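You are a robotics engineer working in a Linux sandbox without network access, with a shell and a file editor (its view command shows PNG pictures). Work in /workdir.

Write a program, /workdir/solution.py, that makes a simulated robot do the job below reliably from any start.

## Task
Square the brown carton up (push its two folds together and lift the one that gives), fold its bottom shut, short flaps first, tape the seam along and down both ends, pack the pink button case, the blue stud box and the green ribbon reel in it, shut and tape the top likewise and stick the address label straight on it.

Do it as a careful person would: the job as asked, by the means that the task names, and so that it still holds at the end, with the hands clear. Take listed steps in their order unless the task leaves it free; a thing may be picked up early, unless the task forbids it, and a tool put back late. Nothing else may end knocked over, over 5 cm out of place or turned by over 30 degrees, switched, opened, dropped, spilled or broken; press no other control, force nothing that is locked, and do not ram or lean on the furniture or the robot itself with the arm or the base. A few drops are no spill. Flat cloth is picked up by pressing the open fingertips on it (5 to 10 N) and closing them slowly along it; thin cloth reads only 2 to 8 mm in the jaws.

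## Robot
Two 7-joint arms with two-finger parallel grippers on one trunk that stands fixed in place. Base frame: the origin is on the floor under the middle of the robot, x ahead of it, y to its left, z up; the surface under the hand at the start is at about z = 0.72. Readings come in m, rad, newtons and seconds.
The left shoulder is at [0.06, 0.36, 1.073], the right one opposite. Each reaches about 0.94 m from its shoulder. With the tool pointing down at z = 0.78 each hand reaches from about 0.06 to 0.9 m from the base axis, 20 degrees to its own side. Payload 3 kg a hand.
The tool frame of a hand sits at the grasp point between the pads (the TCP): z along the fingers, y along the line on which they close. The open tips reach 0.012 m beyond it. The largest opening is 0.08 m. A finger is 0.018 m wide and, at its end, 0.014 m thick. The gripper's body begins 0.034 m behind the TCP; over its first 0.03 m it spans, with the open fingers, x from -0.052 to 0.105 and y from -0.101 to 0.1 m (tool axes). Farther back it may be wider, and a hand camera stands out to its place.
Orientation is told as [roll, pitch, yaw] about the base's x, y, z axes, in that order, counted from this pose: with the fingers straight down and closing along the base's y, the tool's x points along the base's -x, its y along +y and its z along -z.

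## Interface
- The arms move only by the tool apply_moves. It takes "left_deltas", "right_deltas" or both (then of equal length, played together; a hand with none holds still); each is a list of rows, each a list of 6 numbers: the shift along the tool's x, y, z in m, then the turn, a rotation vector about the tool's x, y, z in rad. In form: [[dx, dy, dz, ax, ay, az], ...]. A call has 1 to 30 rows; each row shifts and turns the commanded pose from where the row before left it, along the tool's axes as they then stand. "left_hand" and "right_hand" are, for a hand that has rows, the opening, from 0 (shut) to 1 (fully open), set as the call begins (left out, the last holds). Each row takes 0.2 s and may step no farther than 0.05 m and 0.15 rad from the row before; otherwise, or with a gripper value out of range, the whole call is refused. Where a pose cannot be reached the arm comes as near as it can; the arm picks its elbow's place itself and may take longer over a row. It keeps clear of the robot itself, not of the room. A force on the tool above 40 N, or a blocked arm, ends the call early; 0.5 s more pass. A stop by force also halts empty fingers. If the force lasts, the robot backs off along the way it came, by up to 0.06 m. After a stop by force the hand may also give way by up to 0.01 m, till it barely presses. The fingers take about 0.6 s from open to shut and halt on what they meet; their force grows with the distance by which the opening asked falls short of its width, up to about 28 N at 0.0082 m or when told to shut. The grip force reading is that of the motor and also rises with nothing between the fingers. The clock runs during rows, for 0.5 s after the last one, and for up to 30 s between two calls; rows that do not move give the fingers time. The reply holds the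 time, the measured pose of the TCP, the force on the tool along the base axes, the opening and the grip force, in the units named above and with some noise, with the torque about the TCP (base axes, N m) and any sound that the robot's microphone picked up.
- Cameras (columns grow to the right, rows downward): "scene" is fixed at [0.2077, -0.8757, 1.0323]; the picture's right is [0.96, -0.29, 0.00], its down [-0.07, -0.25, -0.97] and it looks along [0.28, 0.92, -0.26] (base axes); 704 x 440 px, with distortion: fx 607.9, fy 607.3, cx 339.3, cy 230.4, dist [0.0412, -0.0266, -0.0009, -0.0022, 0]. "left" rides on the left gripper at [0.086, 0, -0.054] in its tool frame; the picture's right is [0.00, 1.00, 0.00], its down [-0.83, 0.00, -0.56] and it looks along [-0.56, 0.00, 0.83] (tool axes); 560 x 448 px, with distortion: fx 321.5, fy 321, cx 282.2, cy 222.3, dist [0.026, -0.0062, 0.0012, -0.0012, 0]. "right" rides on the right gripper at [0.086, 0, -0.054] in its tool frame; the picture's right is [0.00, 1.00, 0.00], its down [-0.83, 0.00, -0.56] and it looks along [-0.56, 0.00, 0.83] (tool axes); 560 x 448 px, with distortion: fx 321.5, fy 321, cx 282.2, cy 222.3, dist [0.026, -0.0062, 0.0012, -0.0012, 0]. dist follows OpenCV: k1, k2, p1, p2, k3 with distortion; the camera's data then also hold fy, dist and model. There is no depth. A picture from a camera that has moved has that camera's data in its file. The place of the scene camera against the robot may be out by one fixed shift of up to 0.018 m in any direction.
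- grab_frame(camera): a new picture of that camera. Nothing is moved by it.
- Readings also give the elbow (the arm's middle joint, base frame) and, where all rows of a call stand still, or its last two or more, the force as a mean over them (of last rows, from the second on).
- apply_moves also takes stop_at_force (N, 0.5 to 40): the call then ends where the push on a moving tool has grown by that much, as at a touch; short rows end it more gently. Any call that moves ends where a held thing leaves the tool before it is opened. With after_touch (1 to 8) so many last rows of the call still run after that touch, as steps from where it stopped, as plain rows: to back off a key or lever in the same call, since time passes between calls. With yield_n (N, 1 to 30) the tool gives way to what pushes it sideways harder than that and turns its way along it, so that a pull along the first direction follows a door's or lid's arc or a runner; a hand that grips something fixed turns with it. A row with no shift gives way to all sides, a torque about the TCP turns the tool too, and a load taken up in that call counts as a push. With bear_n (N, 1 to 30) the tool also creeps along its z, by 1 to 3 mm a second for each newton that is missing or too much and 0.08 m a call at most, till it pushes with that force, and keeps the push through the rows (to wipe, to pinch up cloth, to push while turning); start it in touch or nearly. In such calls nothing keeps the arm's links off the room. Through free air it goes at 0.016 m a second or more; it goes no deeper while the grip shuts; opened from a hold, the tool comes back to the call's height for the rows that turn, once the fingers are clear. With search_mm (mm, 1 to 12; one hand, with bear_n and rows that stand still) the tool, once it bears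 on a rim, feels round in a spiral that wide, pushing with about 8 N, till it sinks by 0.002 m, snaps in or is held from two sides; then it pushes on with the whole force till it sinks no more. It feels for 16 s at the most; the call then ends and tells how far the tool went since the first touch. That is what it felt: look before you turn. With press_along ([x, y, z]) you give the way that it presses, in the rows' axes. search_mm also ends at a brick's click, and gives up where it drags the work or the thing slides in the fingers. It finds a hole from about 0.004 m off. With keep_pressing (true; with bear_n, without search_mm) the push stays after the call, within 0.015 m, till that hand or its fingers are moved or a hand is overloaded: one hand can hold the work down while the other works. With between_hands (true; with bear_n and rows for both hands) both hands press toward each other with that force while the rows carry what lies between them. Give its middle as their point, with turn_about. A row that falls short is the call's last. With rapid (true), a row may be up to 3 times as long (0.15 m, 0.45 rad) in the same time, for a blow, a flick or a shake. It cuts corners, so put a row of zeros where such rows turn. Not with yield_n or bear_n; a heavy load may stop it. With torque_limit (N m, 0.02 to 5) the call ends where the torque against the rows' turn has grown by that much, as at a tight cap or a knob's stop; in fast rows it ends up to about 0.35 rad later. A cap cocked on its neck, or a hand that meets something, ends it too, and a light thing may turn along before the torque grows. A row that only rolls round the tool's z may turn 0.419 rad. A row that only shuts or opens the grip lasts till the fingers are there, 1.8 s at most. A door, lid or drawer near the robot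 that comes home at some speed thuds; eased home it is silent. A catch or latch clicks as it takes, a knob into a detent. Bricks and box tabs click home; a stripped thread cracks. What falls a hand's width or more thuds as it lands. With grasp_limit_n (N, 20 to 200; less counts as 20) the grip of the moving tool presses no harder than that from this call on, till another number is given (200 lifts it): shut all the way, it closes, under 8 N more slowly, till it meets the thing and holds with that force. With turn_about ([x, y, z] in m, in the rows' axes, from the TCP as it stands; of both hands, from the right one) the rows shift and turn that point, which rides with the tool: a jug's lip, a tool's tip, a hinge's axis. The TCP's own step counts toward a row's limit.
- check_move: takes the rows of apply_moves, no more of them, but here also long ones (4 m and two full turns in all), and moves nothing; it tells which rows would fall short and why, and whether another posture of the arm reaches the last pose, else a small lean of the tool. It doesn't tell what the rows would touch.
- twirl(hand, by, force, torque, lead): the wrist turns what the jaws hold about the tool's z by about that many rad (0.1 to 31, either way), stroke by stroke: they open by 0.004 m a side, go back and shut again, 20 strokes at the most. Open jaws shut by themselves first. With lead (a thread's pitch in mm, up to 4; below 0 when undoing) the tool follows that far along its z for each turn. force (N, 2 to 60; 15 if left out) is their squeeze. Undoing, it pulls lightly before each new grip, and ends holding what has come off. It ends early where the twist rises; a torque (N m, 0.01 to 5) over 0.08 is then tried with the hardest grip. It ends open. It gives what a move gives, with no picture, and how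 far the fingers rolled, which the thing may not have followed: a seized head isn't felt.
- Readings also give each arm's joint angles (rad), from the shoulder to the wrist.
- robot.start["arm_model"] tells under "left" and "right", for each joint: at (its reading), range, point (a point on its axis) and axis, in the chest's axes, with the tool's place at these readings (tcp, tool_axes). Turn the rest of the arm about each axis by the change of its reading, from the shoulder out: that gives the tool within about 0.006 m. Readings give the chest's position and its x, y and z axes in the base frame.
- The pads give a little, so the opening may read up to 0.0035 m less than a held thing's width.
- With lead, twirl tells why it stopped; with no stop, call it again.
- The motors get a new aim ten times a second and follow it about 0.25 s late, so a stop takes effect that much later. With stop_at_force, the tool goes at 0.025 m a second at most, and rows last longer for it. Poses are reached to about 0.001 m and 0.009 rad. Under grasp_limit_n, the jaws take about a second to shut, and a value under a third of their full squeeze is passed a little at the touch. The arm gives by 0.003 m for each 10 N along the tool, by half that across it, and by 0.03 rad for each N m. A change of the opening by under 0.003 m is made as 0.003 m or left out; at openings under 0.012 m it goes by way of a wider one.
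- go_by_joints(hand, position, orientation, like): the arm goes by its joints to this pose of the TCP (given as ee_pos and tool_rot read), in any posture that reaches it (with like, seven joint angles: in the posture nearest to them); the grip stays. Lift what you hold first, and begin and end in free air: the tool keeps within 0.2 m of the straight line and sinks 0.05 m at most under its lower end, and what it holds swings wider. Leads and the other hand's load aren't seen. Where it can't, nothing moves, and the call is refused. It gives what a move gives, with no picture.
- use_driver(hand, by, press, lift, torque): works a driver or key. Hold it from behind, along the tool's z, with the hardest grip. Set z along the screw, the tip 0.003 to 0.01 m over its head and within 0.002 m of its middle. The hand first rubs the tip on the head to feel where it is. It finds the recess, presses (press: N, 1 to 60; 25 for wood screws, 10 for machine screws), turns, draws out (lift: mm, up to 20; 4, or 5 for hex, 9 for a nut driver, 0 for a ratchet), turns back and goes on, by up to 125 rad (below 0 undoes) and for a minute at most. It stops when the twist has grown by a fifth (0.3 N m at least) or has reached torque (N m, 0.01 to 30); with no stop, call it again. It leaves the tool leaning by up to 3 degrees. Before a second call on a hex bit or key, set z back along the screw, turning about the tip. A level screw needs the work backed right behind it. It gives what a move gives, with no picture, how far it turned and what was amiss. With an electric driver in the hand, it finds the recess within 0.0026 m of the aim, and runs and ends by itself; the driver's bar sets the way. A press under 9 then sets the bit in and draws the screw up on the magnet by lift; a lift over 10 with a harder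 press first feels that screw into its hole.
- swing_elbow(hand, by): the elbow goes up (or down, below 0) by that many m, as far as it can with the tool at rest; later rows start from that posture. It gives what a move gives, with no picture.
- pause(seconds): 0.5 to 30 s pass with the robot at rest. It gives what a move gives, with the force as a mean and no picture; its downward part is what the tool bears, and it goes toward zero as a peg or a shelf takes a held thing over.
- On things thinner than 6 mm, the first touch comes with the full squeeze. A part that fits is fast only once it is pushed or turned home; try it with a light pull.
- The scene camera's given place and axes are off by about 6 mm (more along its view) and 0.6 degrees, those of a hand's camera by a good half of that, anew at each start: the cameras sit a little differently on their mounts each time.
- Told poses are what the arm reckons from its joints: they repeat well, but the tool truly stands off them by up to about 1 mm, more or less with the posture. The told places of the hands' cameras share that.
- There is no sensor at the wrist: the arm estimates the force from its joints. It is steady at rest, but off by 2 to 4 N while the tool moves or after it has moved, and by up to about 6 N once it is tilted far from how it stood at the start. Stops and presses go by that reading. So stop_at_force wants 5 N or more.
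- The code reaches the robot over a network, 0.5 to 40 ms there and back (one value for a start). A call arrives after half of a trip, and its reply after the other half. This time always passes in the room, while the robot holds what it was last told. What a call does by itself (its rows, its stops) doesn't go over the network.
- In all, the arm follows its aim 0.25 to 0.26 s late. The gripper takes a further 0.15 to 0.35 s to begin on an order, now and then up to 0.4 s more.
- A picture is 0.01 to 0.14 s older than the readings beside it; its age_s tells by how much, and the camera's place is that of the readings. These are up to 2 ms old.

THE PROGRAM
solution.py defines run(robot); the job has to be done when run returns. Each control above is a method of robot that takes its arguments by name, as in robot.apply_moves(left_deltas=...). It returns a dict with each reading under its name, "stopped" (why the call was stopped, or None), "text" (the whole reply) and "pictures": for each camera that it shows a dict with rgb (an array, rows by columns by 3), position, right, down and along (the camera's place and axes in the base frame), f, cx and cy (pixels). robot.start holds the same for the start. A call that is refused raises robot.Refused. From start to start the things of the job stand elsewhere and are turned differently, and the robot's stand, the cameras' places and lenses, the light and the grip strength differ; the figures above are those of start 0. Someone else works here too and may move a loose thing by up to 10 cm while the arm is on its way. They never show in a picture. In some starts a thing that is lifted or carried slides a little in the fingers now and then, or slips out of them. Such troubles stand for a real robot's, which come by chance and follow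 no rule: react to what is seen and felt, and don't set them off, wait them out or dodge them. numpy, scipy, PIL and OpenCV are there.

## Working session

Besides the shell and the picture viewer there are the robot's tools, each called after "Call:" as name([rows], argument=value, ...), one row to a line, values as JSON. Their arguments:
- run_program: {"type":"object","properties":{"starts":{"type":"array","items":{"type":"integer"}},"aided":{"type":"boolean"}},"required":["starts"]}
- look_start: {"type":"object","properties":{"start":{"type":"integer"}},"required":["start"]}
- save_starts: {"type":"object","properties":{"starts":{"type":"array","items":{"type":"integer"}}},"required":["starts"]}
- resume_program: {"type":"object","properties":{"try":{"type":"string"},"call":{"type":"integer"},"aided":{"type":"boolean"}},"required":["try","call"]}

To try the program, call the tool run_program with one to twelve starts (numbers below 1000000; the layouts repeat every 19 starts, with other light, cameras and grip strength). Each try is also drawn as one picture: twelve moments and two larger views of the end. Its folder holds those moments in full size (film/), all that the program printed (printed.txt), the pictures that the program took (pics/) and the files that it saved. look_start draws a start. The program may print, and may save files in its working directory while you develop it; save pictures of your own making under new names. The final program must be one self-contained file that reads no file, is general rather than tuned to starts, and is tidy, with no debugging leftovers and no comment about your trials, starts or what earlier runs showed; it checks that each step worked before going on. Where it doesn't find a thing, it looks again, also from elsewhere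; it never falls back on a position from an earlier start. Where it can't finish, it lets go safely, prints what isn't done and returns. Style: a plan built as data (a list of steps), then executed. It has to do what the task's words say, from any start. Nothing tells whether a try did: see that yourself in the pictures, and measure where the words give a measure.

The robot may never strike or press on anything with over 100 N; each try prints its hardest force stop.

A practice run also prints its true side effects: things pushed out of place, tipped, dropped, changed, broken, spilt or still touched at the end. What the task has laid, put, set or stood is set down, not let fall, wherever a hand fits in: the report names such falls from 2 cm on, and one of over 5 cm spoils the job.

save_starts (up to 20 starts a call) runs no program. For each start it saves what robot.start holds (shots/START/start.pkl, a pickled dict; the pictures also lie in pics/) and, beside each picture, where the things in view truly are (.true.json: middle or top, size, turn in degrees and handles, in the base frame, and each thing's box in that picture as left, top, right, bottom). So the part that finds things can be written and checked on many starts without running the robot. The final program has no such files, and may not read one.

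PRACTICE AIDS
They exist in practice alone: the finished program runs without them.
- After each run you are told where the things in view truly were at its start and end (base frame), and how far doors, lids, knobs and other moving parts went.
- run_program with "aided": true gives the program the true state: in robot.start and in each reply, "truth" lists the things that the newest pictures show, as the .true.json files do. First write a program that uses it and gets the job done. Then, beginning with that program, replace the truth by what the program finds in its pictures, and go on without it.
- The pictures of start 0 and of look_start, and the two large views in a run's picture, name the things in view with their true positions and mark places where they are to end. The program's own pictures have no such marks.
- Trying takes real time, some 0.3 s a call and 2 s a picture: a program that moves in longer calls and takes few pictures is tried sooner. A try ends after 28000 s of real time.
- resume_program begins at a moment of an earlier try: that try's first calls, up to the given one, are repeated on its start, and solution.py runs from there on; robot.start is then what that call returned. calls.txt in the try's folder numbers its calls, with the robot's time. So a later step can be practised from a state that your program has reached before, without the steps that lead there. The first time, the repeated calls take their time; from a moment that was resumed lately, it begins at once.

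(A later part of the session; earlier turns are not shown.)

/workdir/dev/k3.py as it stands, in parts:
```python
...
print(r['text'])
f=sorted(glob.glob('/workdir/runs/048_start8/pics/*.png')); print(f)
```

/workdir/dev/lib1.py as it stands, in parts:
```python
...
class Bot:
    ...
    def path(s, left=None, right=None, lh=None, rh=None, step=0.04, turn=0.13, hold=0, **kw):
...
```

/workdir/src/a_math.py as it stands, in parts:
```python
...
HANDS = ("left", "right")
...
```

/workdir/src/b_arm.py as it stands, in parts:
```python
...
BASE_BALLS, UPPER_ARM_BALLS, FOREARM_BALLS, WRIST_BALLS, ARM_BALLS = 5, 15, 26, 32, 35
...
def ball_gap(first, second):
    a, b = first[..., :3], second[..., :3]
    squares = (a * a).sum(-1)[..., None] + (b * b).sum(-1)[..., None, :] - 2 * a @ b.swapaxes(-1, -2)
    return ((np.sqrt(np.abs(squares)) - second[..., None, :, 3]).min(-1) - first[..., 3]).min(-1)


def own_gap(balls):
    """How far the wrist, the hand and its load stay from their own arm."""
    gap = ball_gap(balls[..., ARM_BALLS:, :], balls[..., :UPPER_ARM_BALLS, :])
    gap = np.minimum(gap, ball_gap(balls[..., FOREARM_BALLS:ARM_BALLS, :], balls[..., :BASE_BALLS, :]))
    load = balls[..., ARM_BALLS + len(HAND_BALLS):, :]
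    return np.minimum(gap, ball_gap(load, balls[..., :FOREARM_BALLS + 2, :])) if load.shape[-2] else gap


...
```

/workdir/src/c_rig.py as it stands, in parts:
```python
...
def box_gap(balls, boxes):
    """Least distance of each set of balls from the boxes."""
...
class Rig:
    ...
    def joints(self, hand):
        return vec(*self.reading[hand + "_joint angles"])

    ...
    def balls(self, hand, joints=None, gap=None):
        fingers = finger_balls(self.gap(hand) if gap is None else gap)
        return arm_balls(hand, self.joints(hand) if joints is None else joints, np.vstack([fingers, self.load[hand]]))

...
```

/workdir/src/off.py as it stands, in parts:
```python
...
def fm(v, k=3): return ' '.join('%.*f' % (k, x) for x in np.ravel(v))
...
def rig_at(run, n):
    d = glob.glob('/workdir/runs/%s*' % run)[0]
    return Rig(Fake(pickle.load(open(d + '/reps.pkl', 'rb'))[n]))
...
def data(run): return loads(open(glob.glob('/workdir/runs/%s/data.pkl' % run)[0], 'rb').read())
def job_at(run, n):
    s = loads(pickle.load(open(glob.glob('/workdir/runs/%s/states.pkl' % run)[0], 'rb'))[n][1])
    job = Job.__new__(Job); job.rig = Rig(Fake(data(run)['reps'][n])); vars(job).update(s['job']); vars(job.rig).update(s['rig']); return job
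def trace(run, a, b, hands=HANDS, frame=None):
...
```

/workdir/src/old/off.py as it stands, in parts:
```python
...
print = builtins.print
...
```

```bash
cd /workdir; cat > /tmp/t2.py <<'E'
exec(open('/workdir/src/off.py').read())
trace('085_start4', 27, 32, ('left',)); print(); trace('085_start1', 236, 243); print(); trace('085_start16', 247, 254);
D=data('085_start9')['reps']; job=job_at('085_start9',330); rig=job.rig
for n in range(333,341):
    rig.reading.update(D[n]); b={h:rig.balls(h)[0] for h in HANDS}
    print(n,D[n]['control'],fm(rig.joints('left'),2),'|',fm(rig.joints('right'),2),'own %.3f'%own_gap(b['left']),'between %.3f'%ball_gap(b['left'],b['right']),{k:round(float(box_gap(b['left'][BASE_BALLS:],v)),3) for k,v in rig.obstacles.items()})
E
python3 /tmp/t2.py | cut -c1-300; grep -h "^\*" runs/063_start8/log.txt | cut -c1-160 | head -8
```

```text
27 go_by t=37.7 l p 0.4815 0.1380 0.8839 e -0.5 -0.0 -0.1 F -0.1 1.4 0.8 g 0.08 q 
28 go_by t=39.3 l p 0.4815 0.1380 0.8837 e -0.5 -0.0 -0.3 F 0.1 0.3 1.8 g 0.08 q 
29 apply t=42.2 l p 0.4815 0.1382 0.7761 e -0.5 0.2 0.1 F 0.3 0.0 1.1 g 0.0203 q 
31 apply t=44.4 l p 0.4821 0.1375 0.7642 e 0.1 -0.5 2.2 F -0.2 1.4 8.3 g 0.0207 q 
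32 apply t=45.2 l p 0.4826 0.1377 0.7642 e 0.6 -0.3 2.2 F -1.5 0.6 3.3 g 0.0203 q 

236 apply t=420.1 l p 0.4709 0.0030 0.8613 e -0.3 0.3 0.4 F -0.1 0.2 2.3 g 0.0598 q 
236 apply t=420.1 r p 0.3745 -0.2818 0.8602 e -0.6 -0.1 -0.7 F -0.5 -0.4 -0.4 g 0.0598 q 
239 apply t=423.1 l p 0.4637 -0.0240 0.8600 e 3.2 5.1 -0.9 F 4.0 11.6 2.5 g 0.0598 q 
239 apply t=423.1 r p 0.3841 -0.2531 0.8606 e -1.7 -3.1 -0.3 F -4.0 -12.4 -0.4 g 0.0598 q 
240 apply t=425.8 l p 0.4651 -0.0174 0.8644 e 0.6 4.5 -0.5 F 0.1 12.7 2.0 g 0.0598 q 
240 apply t=425.8 r p 0.4644 -0.2594 0.8648 e -0.1 -4.3 -0.1 F -0.6 -13.5 0.4 g 0.0598 q 
241 apply t=427.4 l p 0.4645 -0.0084 0.8601 e 0.0 0.0 -0.8 F -0.2 -0.5 1.1 g 0.0598 q 
241 apply t=427.4 r p 0.4645 -0.2680 0.8609 e 0.0 0.6 -0.0 F -0.7 0.3 0.4 g 0.0598 q 
242 apply t=429.3 l p 0.4645 0.0138 0.9610 e 0.0 0.2 0.1 F 0.7 0.0 1.8 g 0.0598 q 
242 apply t=429.3 r p 0.4638 -0.2905 0.9606 e -0.7 0.1 -0.3 F -0.8 -0.2 -1.0 g 0.0598 q 
243 go_by t=431.8 l p 0.4644 0.0139 0.9609 e -0.1 0.3 -0.0 F 0.3 0.0 1.8 g 0.0598 q 
243 go_by t=431.8 r p 0.3524 -0.2457 0.9810 e -0.3 -0.3 -0.5 F -1.6 1.9 1.0 g 0.0598 q 

247 apply t=440.7 l p 0.3401 -0.0048 0.8611 e -0.2 -0.6 -0.6 F 3.4 1.7 3.6 g 0.0141 q 
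247 apply t=440.7 r p 0.3453 -0.3065 0.8618 e 0.1 -0.4 0.1 F 1.2 -2.4 4.2 g 0.0141 q 
250 apply t=443.7 l p 0.3411 -0.0324 0.8614 e 0.2 5.3 -0.3 F 3.0 18.6 7.7 g 0.0141 q 
250 apply t=443.7 r p 0.3442 -0.2786 0.8614 e -0.5 -6.0 -0.3 F 2.6 -20.3 4.4 g 0.0141 q -2.48 -0.53 2.17 2.89 1.67 1.91 -1.34
251 apply t=450.0 l p 0.4961 -0.0343 0.8691 e -1.2 3.0 8.6 F -1.6 8.7 24.4 g 0.0152 q -0.55 1.72 1.47 1.69 2.44 -0.59 -0.85
251 apply t=450.0 r p 0.4972 -0.2718 0.8612 e -0.1 0.5 0.7 F 2.3 -4.2 4.4 g 0.0141 q 
252 apply t=451.9 l p 0.4969 -0.0242 0.8477 e -0.4 -0.4 -0.8 F 1.8 1.7 2.6 g 0.0141 q -0.56 1.69 1.40 1.68 2.55 -0.56 -0.98
252 apply t=451.9 r p 0.4970 -0.2852 0.8485 e -0.3 0.6 0.0 F 1.7 -0.8 2.5 g 0.0141 q 
253 apply t=453.9 l p 0.4974 -0.0018 0.9480 e 0.1 -0.0 -0.5 F 1.7 2.1 2.5 g 0.0141 q -0.63 1.46 1.45 1.78 2.75 -0.57 -0.95
253 apply t=453.9 r p 0.4972 -0.3075 0.9477 e -0.1 0.3 -0.8 F 1.0 -3.7 1.0 g 0.0141 q 
254 go_by t=455.9 l p 0.6112 -0.0304 1.0215 e -0.6 -0.1 0.4 F 1.7 1.9 3.5 g 0.0141 q 
254 go_by t=455.9 r p 0.4974 -0.3078 0.9482 e 0.1 -0.0 -0.3 F 2.1 -3.7 2.7 g 0.0141 q 
333 go_by_joints -1.56 -0.92 2.02 1.86 0.73 1.02 1.55 | -0.17 -0.60 -0.02 2.45 -0.01 1.29 -0.18 own 0.132 between 0.252 {'stand': 0.15, 'table': 0.148, 'leaflet': 0.169, 'clutter': 0.558, 'carton': 0.029, 'feeder': 0.086, 'blue stud box': 0.118, 'green ribbon reel': 0.151, 'gun': 0.352}
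334 apply_moves -1.65 -1.06 2.17 1.82 0.86 0.90 1.52 | -0.17 -0.60 -0.02 2.45 -0.01 1.29 -0.19 own 0.133 between 0.223 {'stand': 0.158, 'table': 0.053, 'leaflet': 0.116, 'clutter': 0.551, 'carton': 0.016, 'feeder': 0.04, 'blue stud box': 0.027, 'green ribbon reel': 0.096, 'gun': 0.328}
335 grab_frame -1.65 -1.06 2.17 1.82 0.86 0.90 1.52 | -0.17 -0.60 -0.02 2.45 -0.01 1.29 -0.19 own 0.133 between 0.223 {'stand': 0.158, 'table': 0.053, 'leaflet': 0.116, 'clutter': 0.551, 'carton': 0.016, 'feeder': 0.04, 'blue stud box': 0.027, 'green ribbon reel': 0.096, 'gun': 0.328}
336 apply_moves -1.68 -1.11 2.22 1.79 0.90 0.87 1.52 | -0.17 -0.60 -0.02 2.45 -0.01 1.29 -0.19 own 0.133 between 0.216 {'stand': 0.163, 'table': 0.02, 'leaflet': 0.097, 'clutter': 0.549, 'carton': 0.014, 'feeder': 0.025, 'blue stud box': 0.011, 'green ribbon reel': 0.084, 'gun': 0.323}
337 apply_moves -1.68 -1.11 2.22 1.79 0.90 0.87 1.51 | -0.17 -0.60 -0.02 2.45 -0.01 1.29 -0.18 own 0.135 between 0.217 {'stand': 0.163, 'table': 0.02, 'leaflet': 0.097, 'clutter': 0.549, 'carton': 0.014, 'feeder': 0.026, 'blue stud box': 0.001, 'green ribbon reel': 0.083, 'gun': 0.323}
338 pause -1.68 -1.11 2.22 1.79 0.90 0.87 1.51 | -0.17 -0.60 -0.02 2.45 -0.01 1.29 -0.18 own 0.135 between 0.217 {'stand': 0.163, 'table': 0.02, 'leaflet': 0.097, 'clutter': 0.549, 'carton': 0.014, 'feeder': 0.026, 'blue stud box': 0.001, 'green ribbon reel': 0.084, 'gun': 0.323}
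339 apply_moves -1.54 -0.89 1.99 1.86 0.71 1.05 1.55 | -0.17 -0.60 -0.02 2.45 -0.01 1.29 -0.19 own 0.135 between 0.258 {'stand': 0.145, 'table': 0.168, 'leaflet': 0.181, 'clutter': 0.561, 'carton': 0.045, 'feeder': 0.107, 'blue stud box': 0.136, 'green ribbon reel': 0.174, 'gun': 0.36}
340 go_by_joints -1.40 -0.83 1.83 1.83 0.63 1.03 0.72 | -0.17 -0.60 -0.02 2.45 -0.01 1.29 -0.19 own 0.135 between 0.245 {'stand': 0.112, 'table': 0.263, 'leaflet': 0.254, 'clutter': 0.575, 'carton': 0.127, 'feeder': 0.208, 'blue stud box': 0.236, 'green ribbon reel': 0.273, 'gun': 0.408}
* 413 in bb=90 bt=-59 bw=93 fb=90 ft=-59 lb=90 lt=85 lw=87 rt=84 rw=87 [0.502, -0.108, 0.77] -89.0 90
* 418 bent bb=90 bt=90 bw=91 fb=90 ft=90 lb=90 lt=90 lw=89 rb=90 rt=90 rw=89 [0.508, -0.109, 0.77] -89.0 90
* 423 free bb=90 bt=48 bw=91 fb=90 ft=48 lb=90 lt=87 lw=89 rt=87 rw=89 [0.508, -0.109, 0.77] -89.0 90
```

```bash
cd /workdir; cat >> src/off.py <<'E'
def pic_files(run):
    """call number -> picture file"""
    d = glob.glob('/workdir/runs/%s' % run)[0]; D = data(run)['reps']
    calls = [n for n in sorted(D) if D[n]['control'] == 'grab_frame']
    files = sorted((f for f in glob.glob(d + '/pics/*.png') if not os.path.basename(f).startswith('000')), key=lambda f: int(os.path.basename(f).split('_')[0]))
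    return dict(zip(calls[::-1], files[::-1]))
def mont(items, cols=3, scale=0.7, out='/tmp/m.png'):
    ims = []
    for it in items:
        label, im = it if isinstance(it, tuple) else (os.path.basename(it), cv2.imread(it))
        im = cv2.resize(im, None, fx=scale, fy=scale, interpolation=cv2.INTER_AREA if scale < 1 else cv2.INTER_CUBIC); cv2.putText(im, str(label), (4, 14), 0, 0.5, (0, 255, 255), 1); ims.append(im)
    h, w = max(i.shape[0] for i in ims), max(i.shape[1] for i in ims); M = np.zeros((h * math.ceil(len(ims) / cols), w * cols, 3), np.uint8)
    for k, im in enumerate(ims): M[k // cols * h:k // cols * h + im.shape[0], k % cols * w:k % cols * w + im.shape[1]] = im
    cv2.imwrite(out, M)
def show(run, calls, **k):
    P = pic_files(run); mont([(n, cv2.imread(P[n])) for n in calls if n in P], **k)
E
cat > /tmp/t2.py <<'E'
exec(open('/workdir/src/off.py').read())
D=data('085_start1')
for n in (228,229,237,238,248,249):
    T=D['truths'].get(n,{}); print(n,[(k[13:],fm(t['centre']),t['tilt']) for k,t in T.items() if k.endswith('wall') or k=='brown carton'])
show('085_start1',[228,229,237,238,248,249])
E
python3 /tmp/t2.py | cut -c1-300
```

```text
Traceback (most recent call last):
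  File "/tmp/t2.py", line 4, in <module>
    T=D['truths'].get(n,{}); print(n,[(k[13:],fm(t['centre']),t['tilt']) for k,t in T.items() if k.endswith('wall') or k=='brown carton'])
                                                              ~^^^^^^^^
KeyError: 'tilt'
```

View /tmp/m.png

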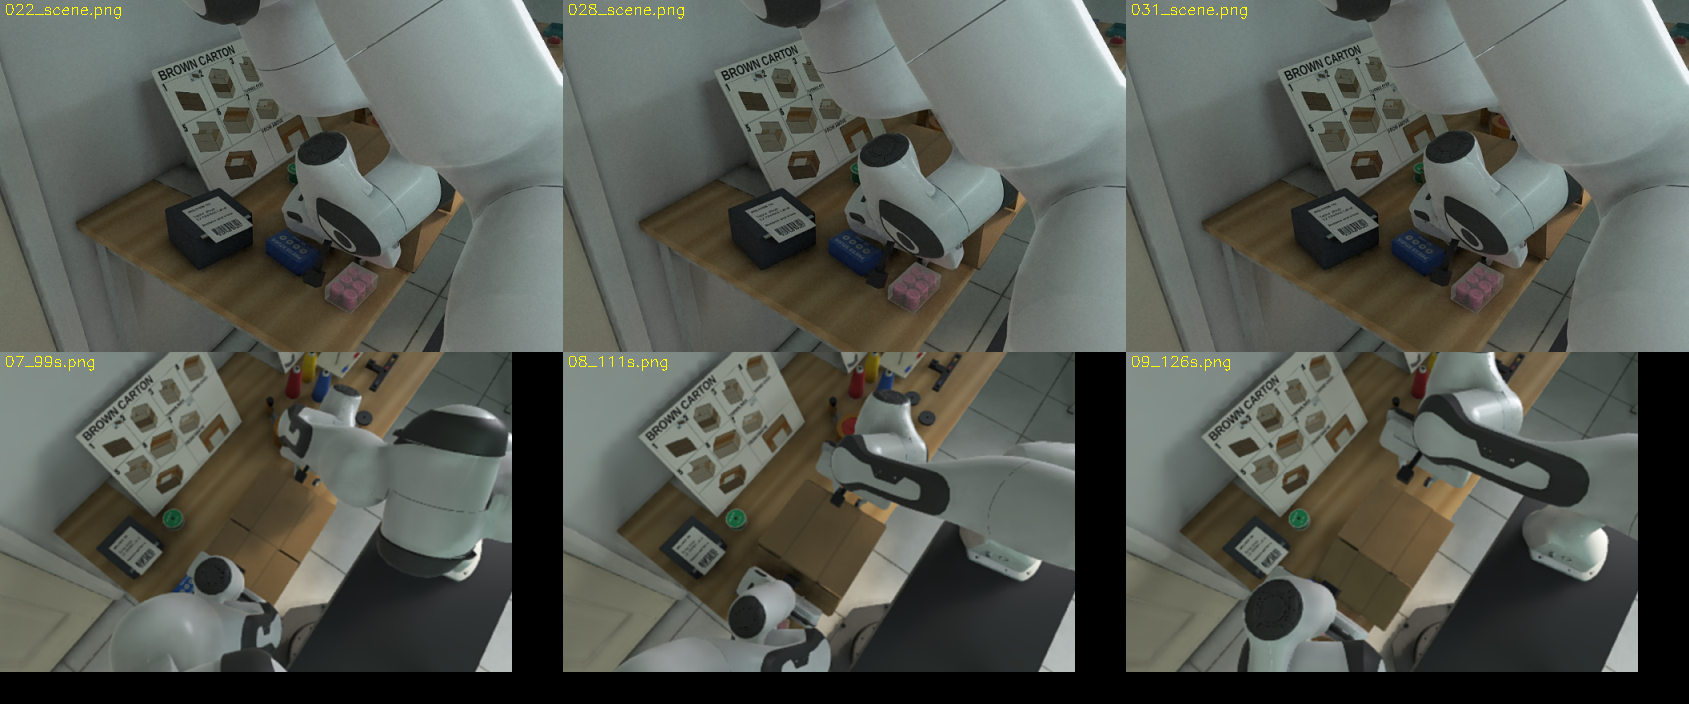

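```bash
cd /workdir/src; wc -l *.py; cat a_math.py b_arm.py
```

```text
  108 a_math.py
  161 b_arm.py
  330 c_rig.py
   12 d_see.py
   89 e_things.py
  323 f_motions.py
  145 g_layout.py
  271 k_job.py
   87 off.py
   79 x_aided.py
   92 y_log.py
 1697 total
import copy
import itertools
import math
from collections import namedtuple

import cv2
import numpy as np
from scipy.optimize import least_squares
from scipy.spatial.transform import Rotation

# ---------------------------------------------------------------- poses (4 x 4, metres and degrees)

X, Y, Z = np.eye(3)
HANDS = ("left", "right")
SIDE = {"left": 1, "right": -1}
OTHER = {"left": "right", "right": "left"}


def vec(*values):
    return np.array(values, float)


def sin(degrees):
    return math.sin(math.radians(degrees))


def cos(degrees):
    return math.cos(math.radians(degrees))


def pose(position, axes):
    result = np.eye(4)
    result[:3, :3], result[:3, 3] = axes, position
    return result


def shift(x=0.0, y=0.0, z=0.0):
    return pose((x, y, z), np.eye(3))


def turn(axis, degrees):
    return pose(0, Rotation.from_rotvec(axis * math.radians(degrees)).as_matrix())


def place(x, y, z, yaw):
    return shift(x, y, z) @ turn(Z, yaw)


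def yaw_of(frame):
    return math.degrees(math.atan2(frame[1, 0], frame[0, 0]))


def carry(frame, points):
    return np.asarray(points, float) @ frame[:3, :3].T + frame[:3, 3]


def difference(start, end):
    """Shift and rotation vector that lead from one pose to another, in the first one's axes."""
    step = np.linalg.inv(start) @ end
    return np.r_[step[:3, 3], Rotation.from_matrix(step[:3, :3]).as_rotvec()]


def apart(first, second, lever=0.1):
    """How far two poses differ, for points that lie a lever's length from their origins."""
    delta = difference(first, second)
    return np.linalg.norm(delta[:3]) + lever * np.linalg.norm(delta[3:])


def blend(start, end, part):
    delta = difference(start, end) * part
    return start @ pose(delta[:3], Rotation.from_rotvec(delta[3:]).as_matrix())


def subdivide(starts, paths, step, angle):
    """Cuts the paths of one or both hands into equally many small steps."""
    result = {hand: [] for hand in paths}
    last = dict(starts)
    for index in range(max(len(path) for path in paths.values())):
        goals = {hand: path[min(index, len(path) - 1)] for hand, path in paths.items()}
        deltas = {hand: difference(last[hand], goals[hand]) for hand in paths}
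        count = max(max(np.linalg.norm(d[:3]) / step, np.linalg.norm(d[3:]) / angle) for d in deltas.values())
        count = max(1, math.ceil(count - 1e-6))
        for hand, delta in deltas.items():
            for part in np.arange(1, count + 1) / count:
                result[hand].append(last[hand] @ pose(delta[:3] * part, Rotation.from_rotvec(delta[3:] * part).as_matrix()))
        last = goals
    return result


DOWN = turn(Y, 180)
TIP = 0.012
FINGER_HALF_WIDTH = 0.009
FINGER_THICKNESS = 0.015
FULL_GAP = 0.08


def fingertip(x=0.0, y=0.0):
    """Leads from a point of the fingertips' end plane to the TCP."""
    return shift(-x, -y, -TIP)


def pointing(frame, spin=0, x=0.0, y=0.0):
    """Tool pose that points down a frame's z and has a point of the fingertips at its origin."""
    return frame @ turn(Z, spin) @ DOWN @ fingertip(x, y)


def raised(frame, height):
    return shift(z=height) @ frame


# ---------------------------------------------------------------- model of the arms

LINKS = [(0, 0, 0), (0, 0, -1), (0, 0.316, 1), (0.0825, 0, 1), (-0.0825, 0.384, -1), (0, 0, 1), (0.088, 0, 1)]
FLANGE_TO_TCP = 0.207
JOINT_LOW = vec(-2.862, -1.728, -2.862, 0.105, -2.862, -0.576, -3.648)
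JOINT_HIGH = vec(2.862, 1.728, 2.862, 3.037, 2.862, 3.124, 2.077)
LINK_BALLS = [np.array(balls) for balls in (
    [(0, -.07, 0, .06), (0, -.02, 0, .06), (0, 0, -.12, .06), (0, 0, -.18, .062), (0, 0, -.26, .08)],
    [(0, 0, .02, .06), (0, 0, .07, .06), (0, -.07, .03, .055), (0, -.12, 0, .058), (0, -.17, 0, .058)],
    [(0, 0, -.06, .055), (0, 0, -.1, .058), (.04, .03, -.035, .055), (.0825, .06, 0, .053), (.0825, .02, 0, .053)],
    [(0, 0, .02, .053), (0, 0, .06, .053), (-.04, .035, .03, .055), (-.0825, .105, 0, .058), (-.0825, .06, 0, .055)],
    [(0, 0, -.22, .056), (0, .04, -.18, .05), (0, 0, -.17, .055), (0, .05, -.13, .052), (0, .065, -.09, .05),
     (0, .075, -.05, .05), (0, .045, 0, .05), (0, .08, 0, .052)],
    [(0, 0, 0, .05), (.045, .015, 0, .05), (.088, .05, 0, .056), (.088, -.01, 0, .05)],
    [(0, 0, .075, .046), (.035, .035, .082, .028), (.048, .048, .085, .022)])]
BASE_BALLS, UPPER_ARM_BALLS, FOREARM_BALLS, WRIST_BALLS, ARM_BALLS = 5, 15, 26, 32, 35
HAND_BALLS = np.array(
    [(0, y, -.054, .021) for y in np.linspace(-.083, .083, 7)] + [(0, y, -.08, .03) for y in np.linspace(-.072, .072, 5)]
    + [(-.037, y, z, .017) for y in (-.004, .004) for z in (-.06, -.075)]
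    + [(x, y, z, .015) for x, z in ((.083, -.07), (.101, -.058)) for y in (-.01, .01)] + [(.055, 0, -.095, .016)])
NOTHING = np.zeros((0, 4))


def joint_signs(hand):
    mirror = -SIDE[hand]
    return vec(mirror, 1, mirror, -1, mirror, -1, mirror), vec(0, 0, 0, 0, 0, math.pi, mirror * math.pi / 4)


def shoulder(hand):
    return vec(0.06, 0.36 * SIDE[hand], 1.073)


def hand_mount(hand):
    return turn(Z, 180 + 45 * SIDE[hand])[:3, :3]


def link_step(index, angles):
    length, offset, twist = LINKS[index]
    tilt = np.array([[1, 0, 0], [0, 0, -twist], [0, twist, 0]]) if twist else np.eye(3)
    spin = np.zeros((len(angles), 3, 3))
    spin[:, 0, 0] = spin[:, 1, 1] = np.cos(angles)
    spin[:, 1, 0] = np.sin(angles)
    spin[:, 0, 1], spin[:, 2, 2] = -spin[:, 1, 0], 1
    return X * length + tilt[:, 2] * offset, tilt @ spin


def link_frames(hand, joints):
    """Origins and axes of the seven links and the tool, for rows of joint angles."""
    signs, zero = joint_signs(hand)
    angles = np.atleast_2d(joints) * signs + zero
    origin, axes, frames = shoulder(hand)[None], np.eye(3)[None], []
    for index in range(7):
        offset, rotation = link_step(index, angles[:, index])
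        origin, axes = origin + axes @ offset + np.zeros((len(angles), 1)), axes @ rotation
        frames.append((origin, axes))
    return frames + [(origin + axes[:, :, 2] * FLANGE_TO_TCP, axes @ hand_mount(hand))]


def tool_pose(hand, joints):
    origin, axes = link_frames(hand, joints)[-1]
    return pose(origin[0], axes[0])


def finger_balls(gap):
    return np.array([(0, side * (gap / 2 + y), z, radius) for side in (-1, 1)
                     for y, z, radius in ((.007, .003, .009), (.014, -.02, .013))])


def placed_balls(origins, axes, balls):
    result = np.empty((len(origins), len(balls), 4), np.float32)
    result[..., :3], result[..., 3] = origins[:, None] + balls[:, :3] @ axes.swapaxes(1, 2), balls[:, 3]
    return result


def arm_balls(hand, joints, extra=NOTHING):
    """Balls that enclose the arm, the hand and whatever extra rides with the tool."""
    groups = LINK_BALLS + [np.vstack([HAND_BALLS, extra])]
    return np.concatenate([placed_balls(*frame, balls) for frame, balls in zip(link_frames(hand, joints), groups)], 1)


def ball_gap(first, second):
    a, b = first[..., :3], second[..., :3]
    squares = (a * a).sum(-1)[..., None] + (b * b).sum(-1)[..., None, :] - 2 * a @ b.swapaxes(-1, -2)
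    return ((np.sqrt(np.abs(squares)) - second[..., None, :, 3]).min(-1) - first[..., 3]).min(-1)


def own_gap(balls):
    """How far the wrist, the hand and its load stay from their own arm."""
    gap = ball_gap(balls[..., ARM_BALLS:, :], balls[..., :UPPER_ARM_BALLS, :])
    gap = np.minimum(gap, ball_gap(balls[..., FOREARM_BALLS:ARM_BALLS, :], balls[..., :BASE_BALLS, :]))
    load = balls[..., ARM_BALLS + len(HAND_BALLS):, :]
    return np.minimum(gap, ball_gap(load, balls[..., :FOREARM_BALLS + 2, :])) if load.shape[-2] else gap


def joint_margin(joints):
    return np.minimum(joints - JOINT_LOW, JOINT_HIGH - joints).min(-1)


def postures(hand, target, margin=0.2, count=120):
    """All joint angles that reach a pose, sampled along the last joint."""
    signs, zero = joint_signs(hand)
    last = np.linspace(JOINT_LOW[6] + margin, JOINT_HIGH[6] - margin, count) * signs[6] + zero[6]
    offset, rotation = link_step(6, last)
    axes6 = target[:3, :3] @ hand_mount(hand).T @ rotation.transpose(0, 2, 1)
    back = shoulder(hand) - (target[:3, 3] - FLANGE_TO_TCP * target[:3, 2] - axes6 @ offset)
    upper, fore, knee = LINKS[2][1], LINKS[4][1], LINKS[3][0]
    a, b = math.hypot(upper, knee), math.hypot(fore, knee)
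    found = []
    with np.errstate(invalid="ignore"):
        elbow = np.arccos((a * a + b * b - (back ** 2).sum(1)) / (2 * a * b))
        elbow += math.atan2(upper, knee) + math.atan2(fore, knee) - 2 * math.pi
        across = np.sign(knee - knee * np.cos(elbow) - upper * np.sin(elbow))
        along = knee * np.sin(elbow) - upper * np.cos(elbow) - fore
        back6 = np.einsum("nji,nj->ni", axes6, back)
        rise = np.arcsin(along / np.hypot(back6[:, 0], back6[:, 1]))
        for bend in (rise, math.pi - rise):
            bend = (bend - np.arctan2(back6[:, 1], back6[:, 0]) + 1) % (2 * math.pi) - 1
            axes5 = axes6 @ link_step(5, bend)[1].transpose(0, 2, 1)
            back5 = np.einsum("nji,nj->ni", axes5, back)
            twist = np.arctan2(-back5[:, 1] * across, back5[:, 0] * across)
            axes3 = axes5 @ link_step(4, twist)[1].transpose(0, 2, 1) @ link_step(3, elbow)[1].transpose(0, 2, 1)
            for s in (1, -1):
                found.append(np.stack([np.arctan2(s * axes3[:, 1, 2], s * axes3[:, 0, 2]), s * np.arccos(axes3[:, 2, 2]),
                                       np.arctan2(s * axes3[:, 2, 1], -s * axes3[:, 2, 0]), elbow, twist, bend, last], 1))
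    joints = (np.vstack(found) - zero) * signs
    return joints[joint_margin(joints) > margin]


def joint_step(hand, joints, target):
    """A damped least-motion step toward a pose that spares joints at their limits; gives the joints and the former error."""
    frames = link_frames(hand, joints)
    tcp, axes = frames[-1]
    spins = np.stack([frame[1][:, :, 2] for frame in frames[:7]], 1) * joint_signs(hand)[0][:, None]
    levers = tcp[:, None] - np.stack([frame[0] for frame in frames[:7]], 1)
    columns = np.concatenate([np.cross(spins, levers), spins], -1)
    error = np.c_[target[:3, 3] - tcp, np.cross(axes.transpose(0, 2, 1), target[:3, :3].T).sum(1) / 2]
    for _ in range(2):
        change = (columns @ np.linalg.solve(columns.transpose(0, 2, 1) @ columns + 2e-5 * np.eye(6), error[..., None]))[..., 0]
        change /= np.maximum(1, np.abs(change).max(1, keepdims=True) / 0.3)
        beyond = (joints + change < JOINT_LOW + 0.03) | (joints + change > JOINT_HIGH - 0.03)
        if not beyond.any():
            break
        columns[beyond] = 0
    return joints + change, np.linalg.norm(error * (1, 1, 1, 0.2, 0.2, 0.2), axis=1)


def follow(hand, joints, path):
    """Joint angles along a path of small steps, as the arm finds them, from each first posture that gets through."""
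    ways = np.array(np.atleast_2d(joints), float)[:, None]
    for target in path:
        joints, error = joint_step(hand, ways[:, -1], target)
        for _ in range(4):
            far = error > 0.004
            if far.any():
                joints[far], error[far] = joint_step(hand, joints[far], target)
        ways = np.concatenate([ways, joints[:, None]], 1)[(error <= 0.004) & (joint_margin(joints) > 0)]
        if not len(ways):
            break
    return ways
```

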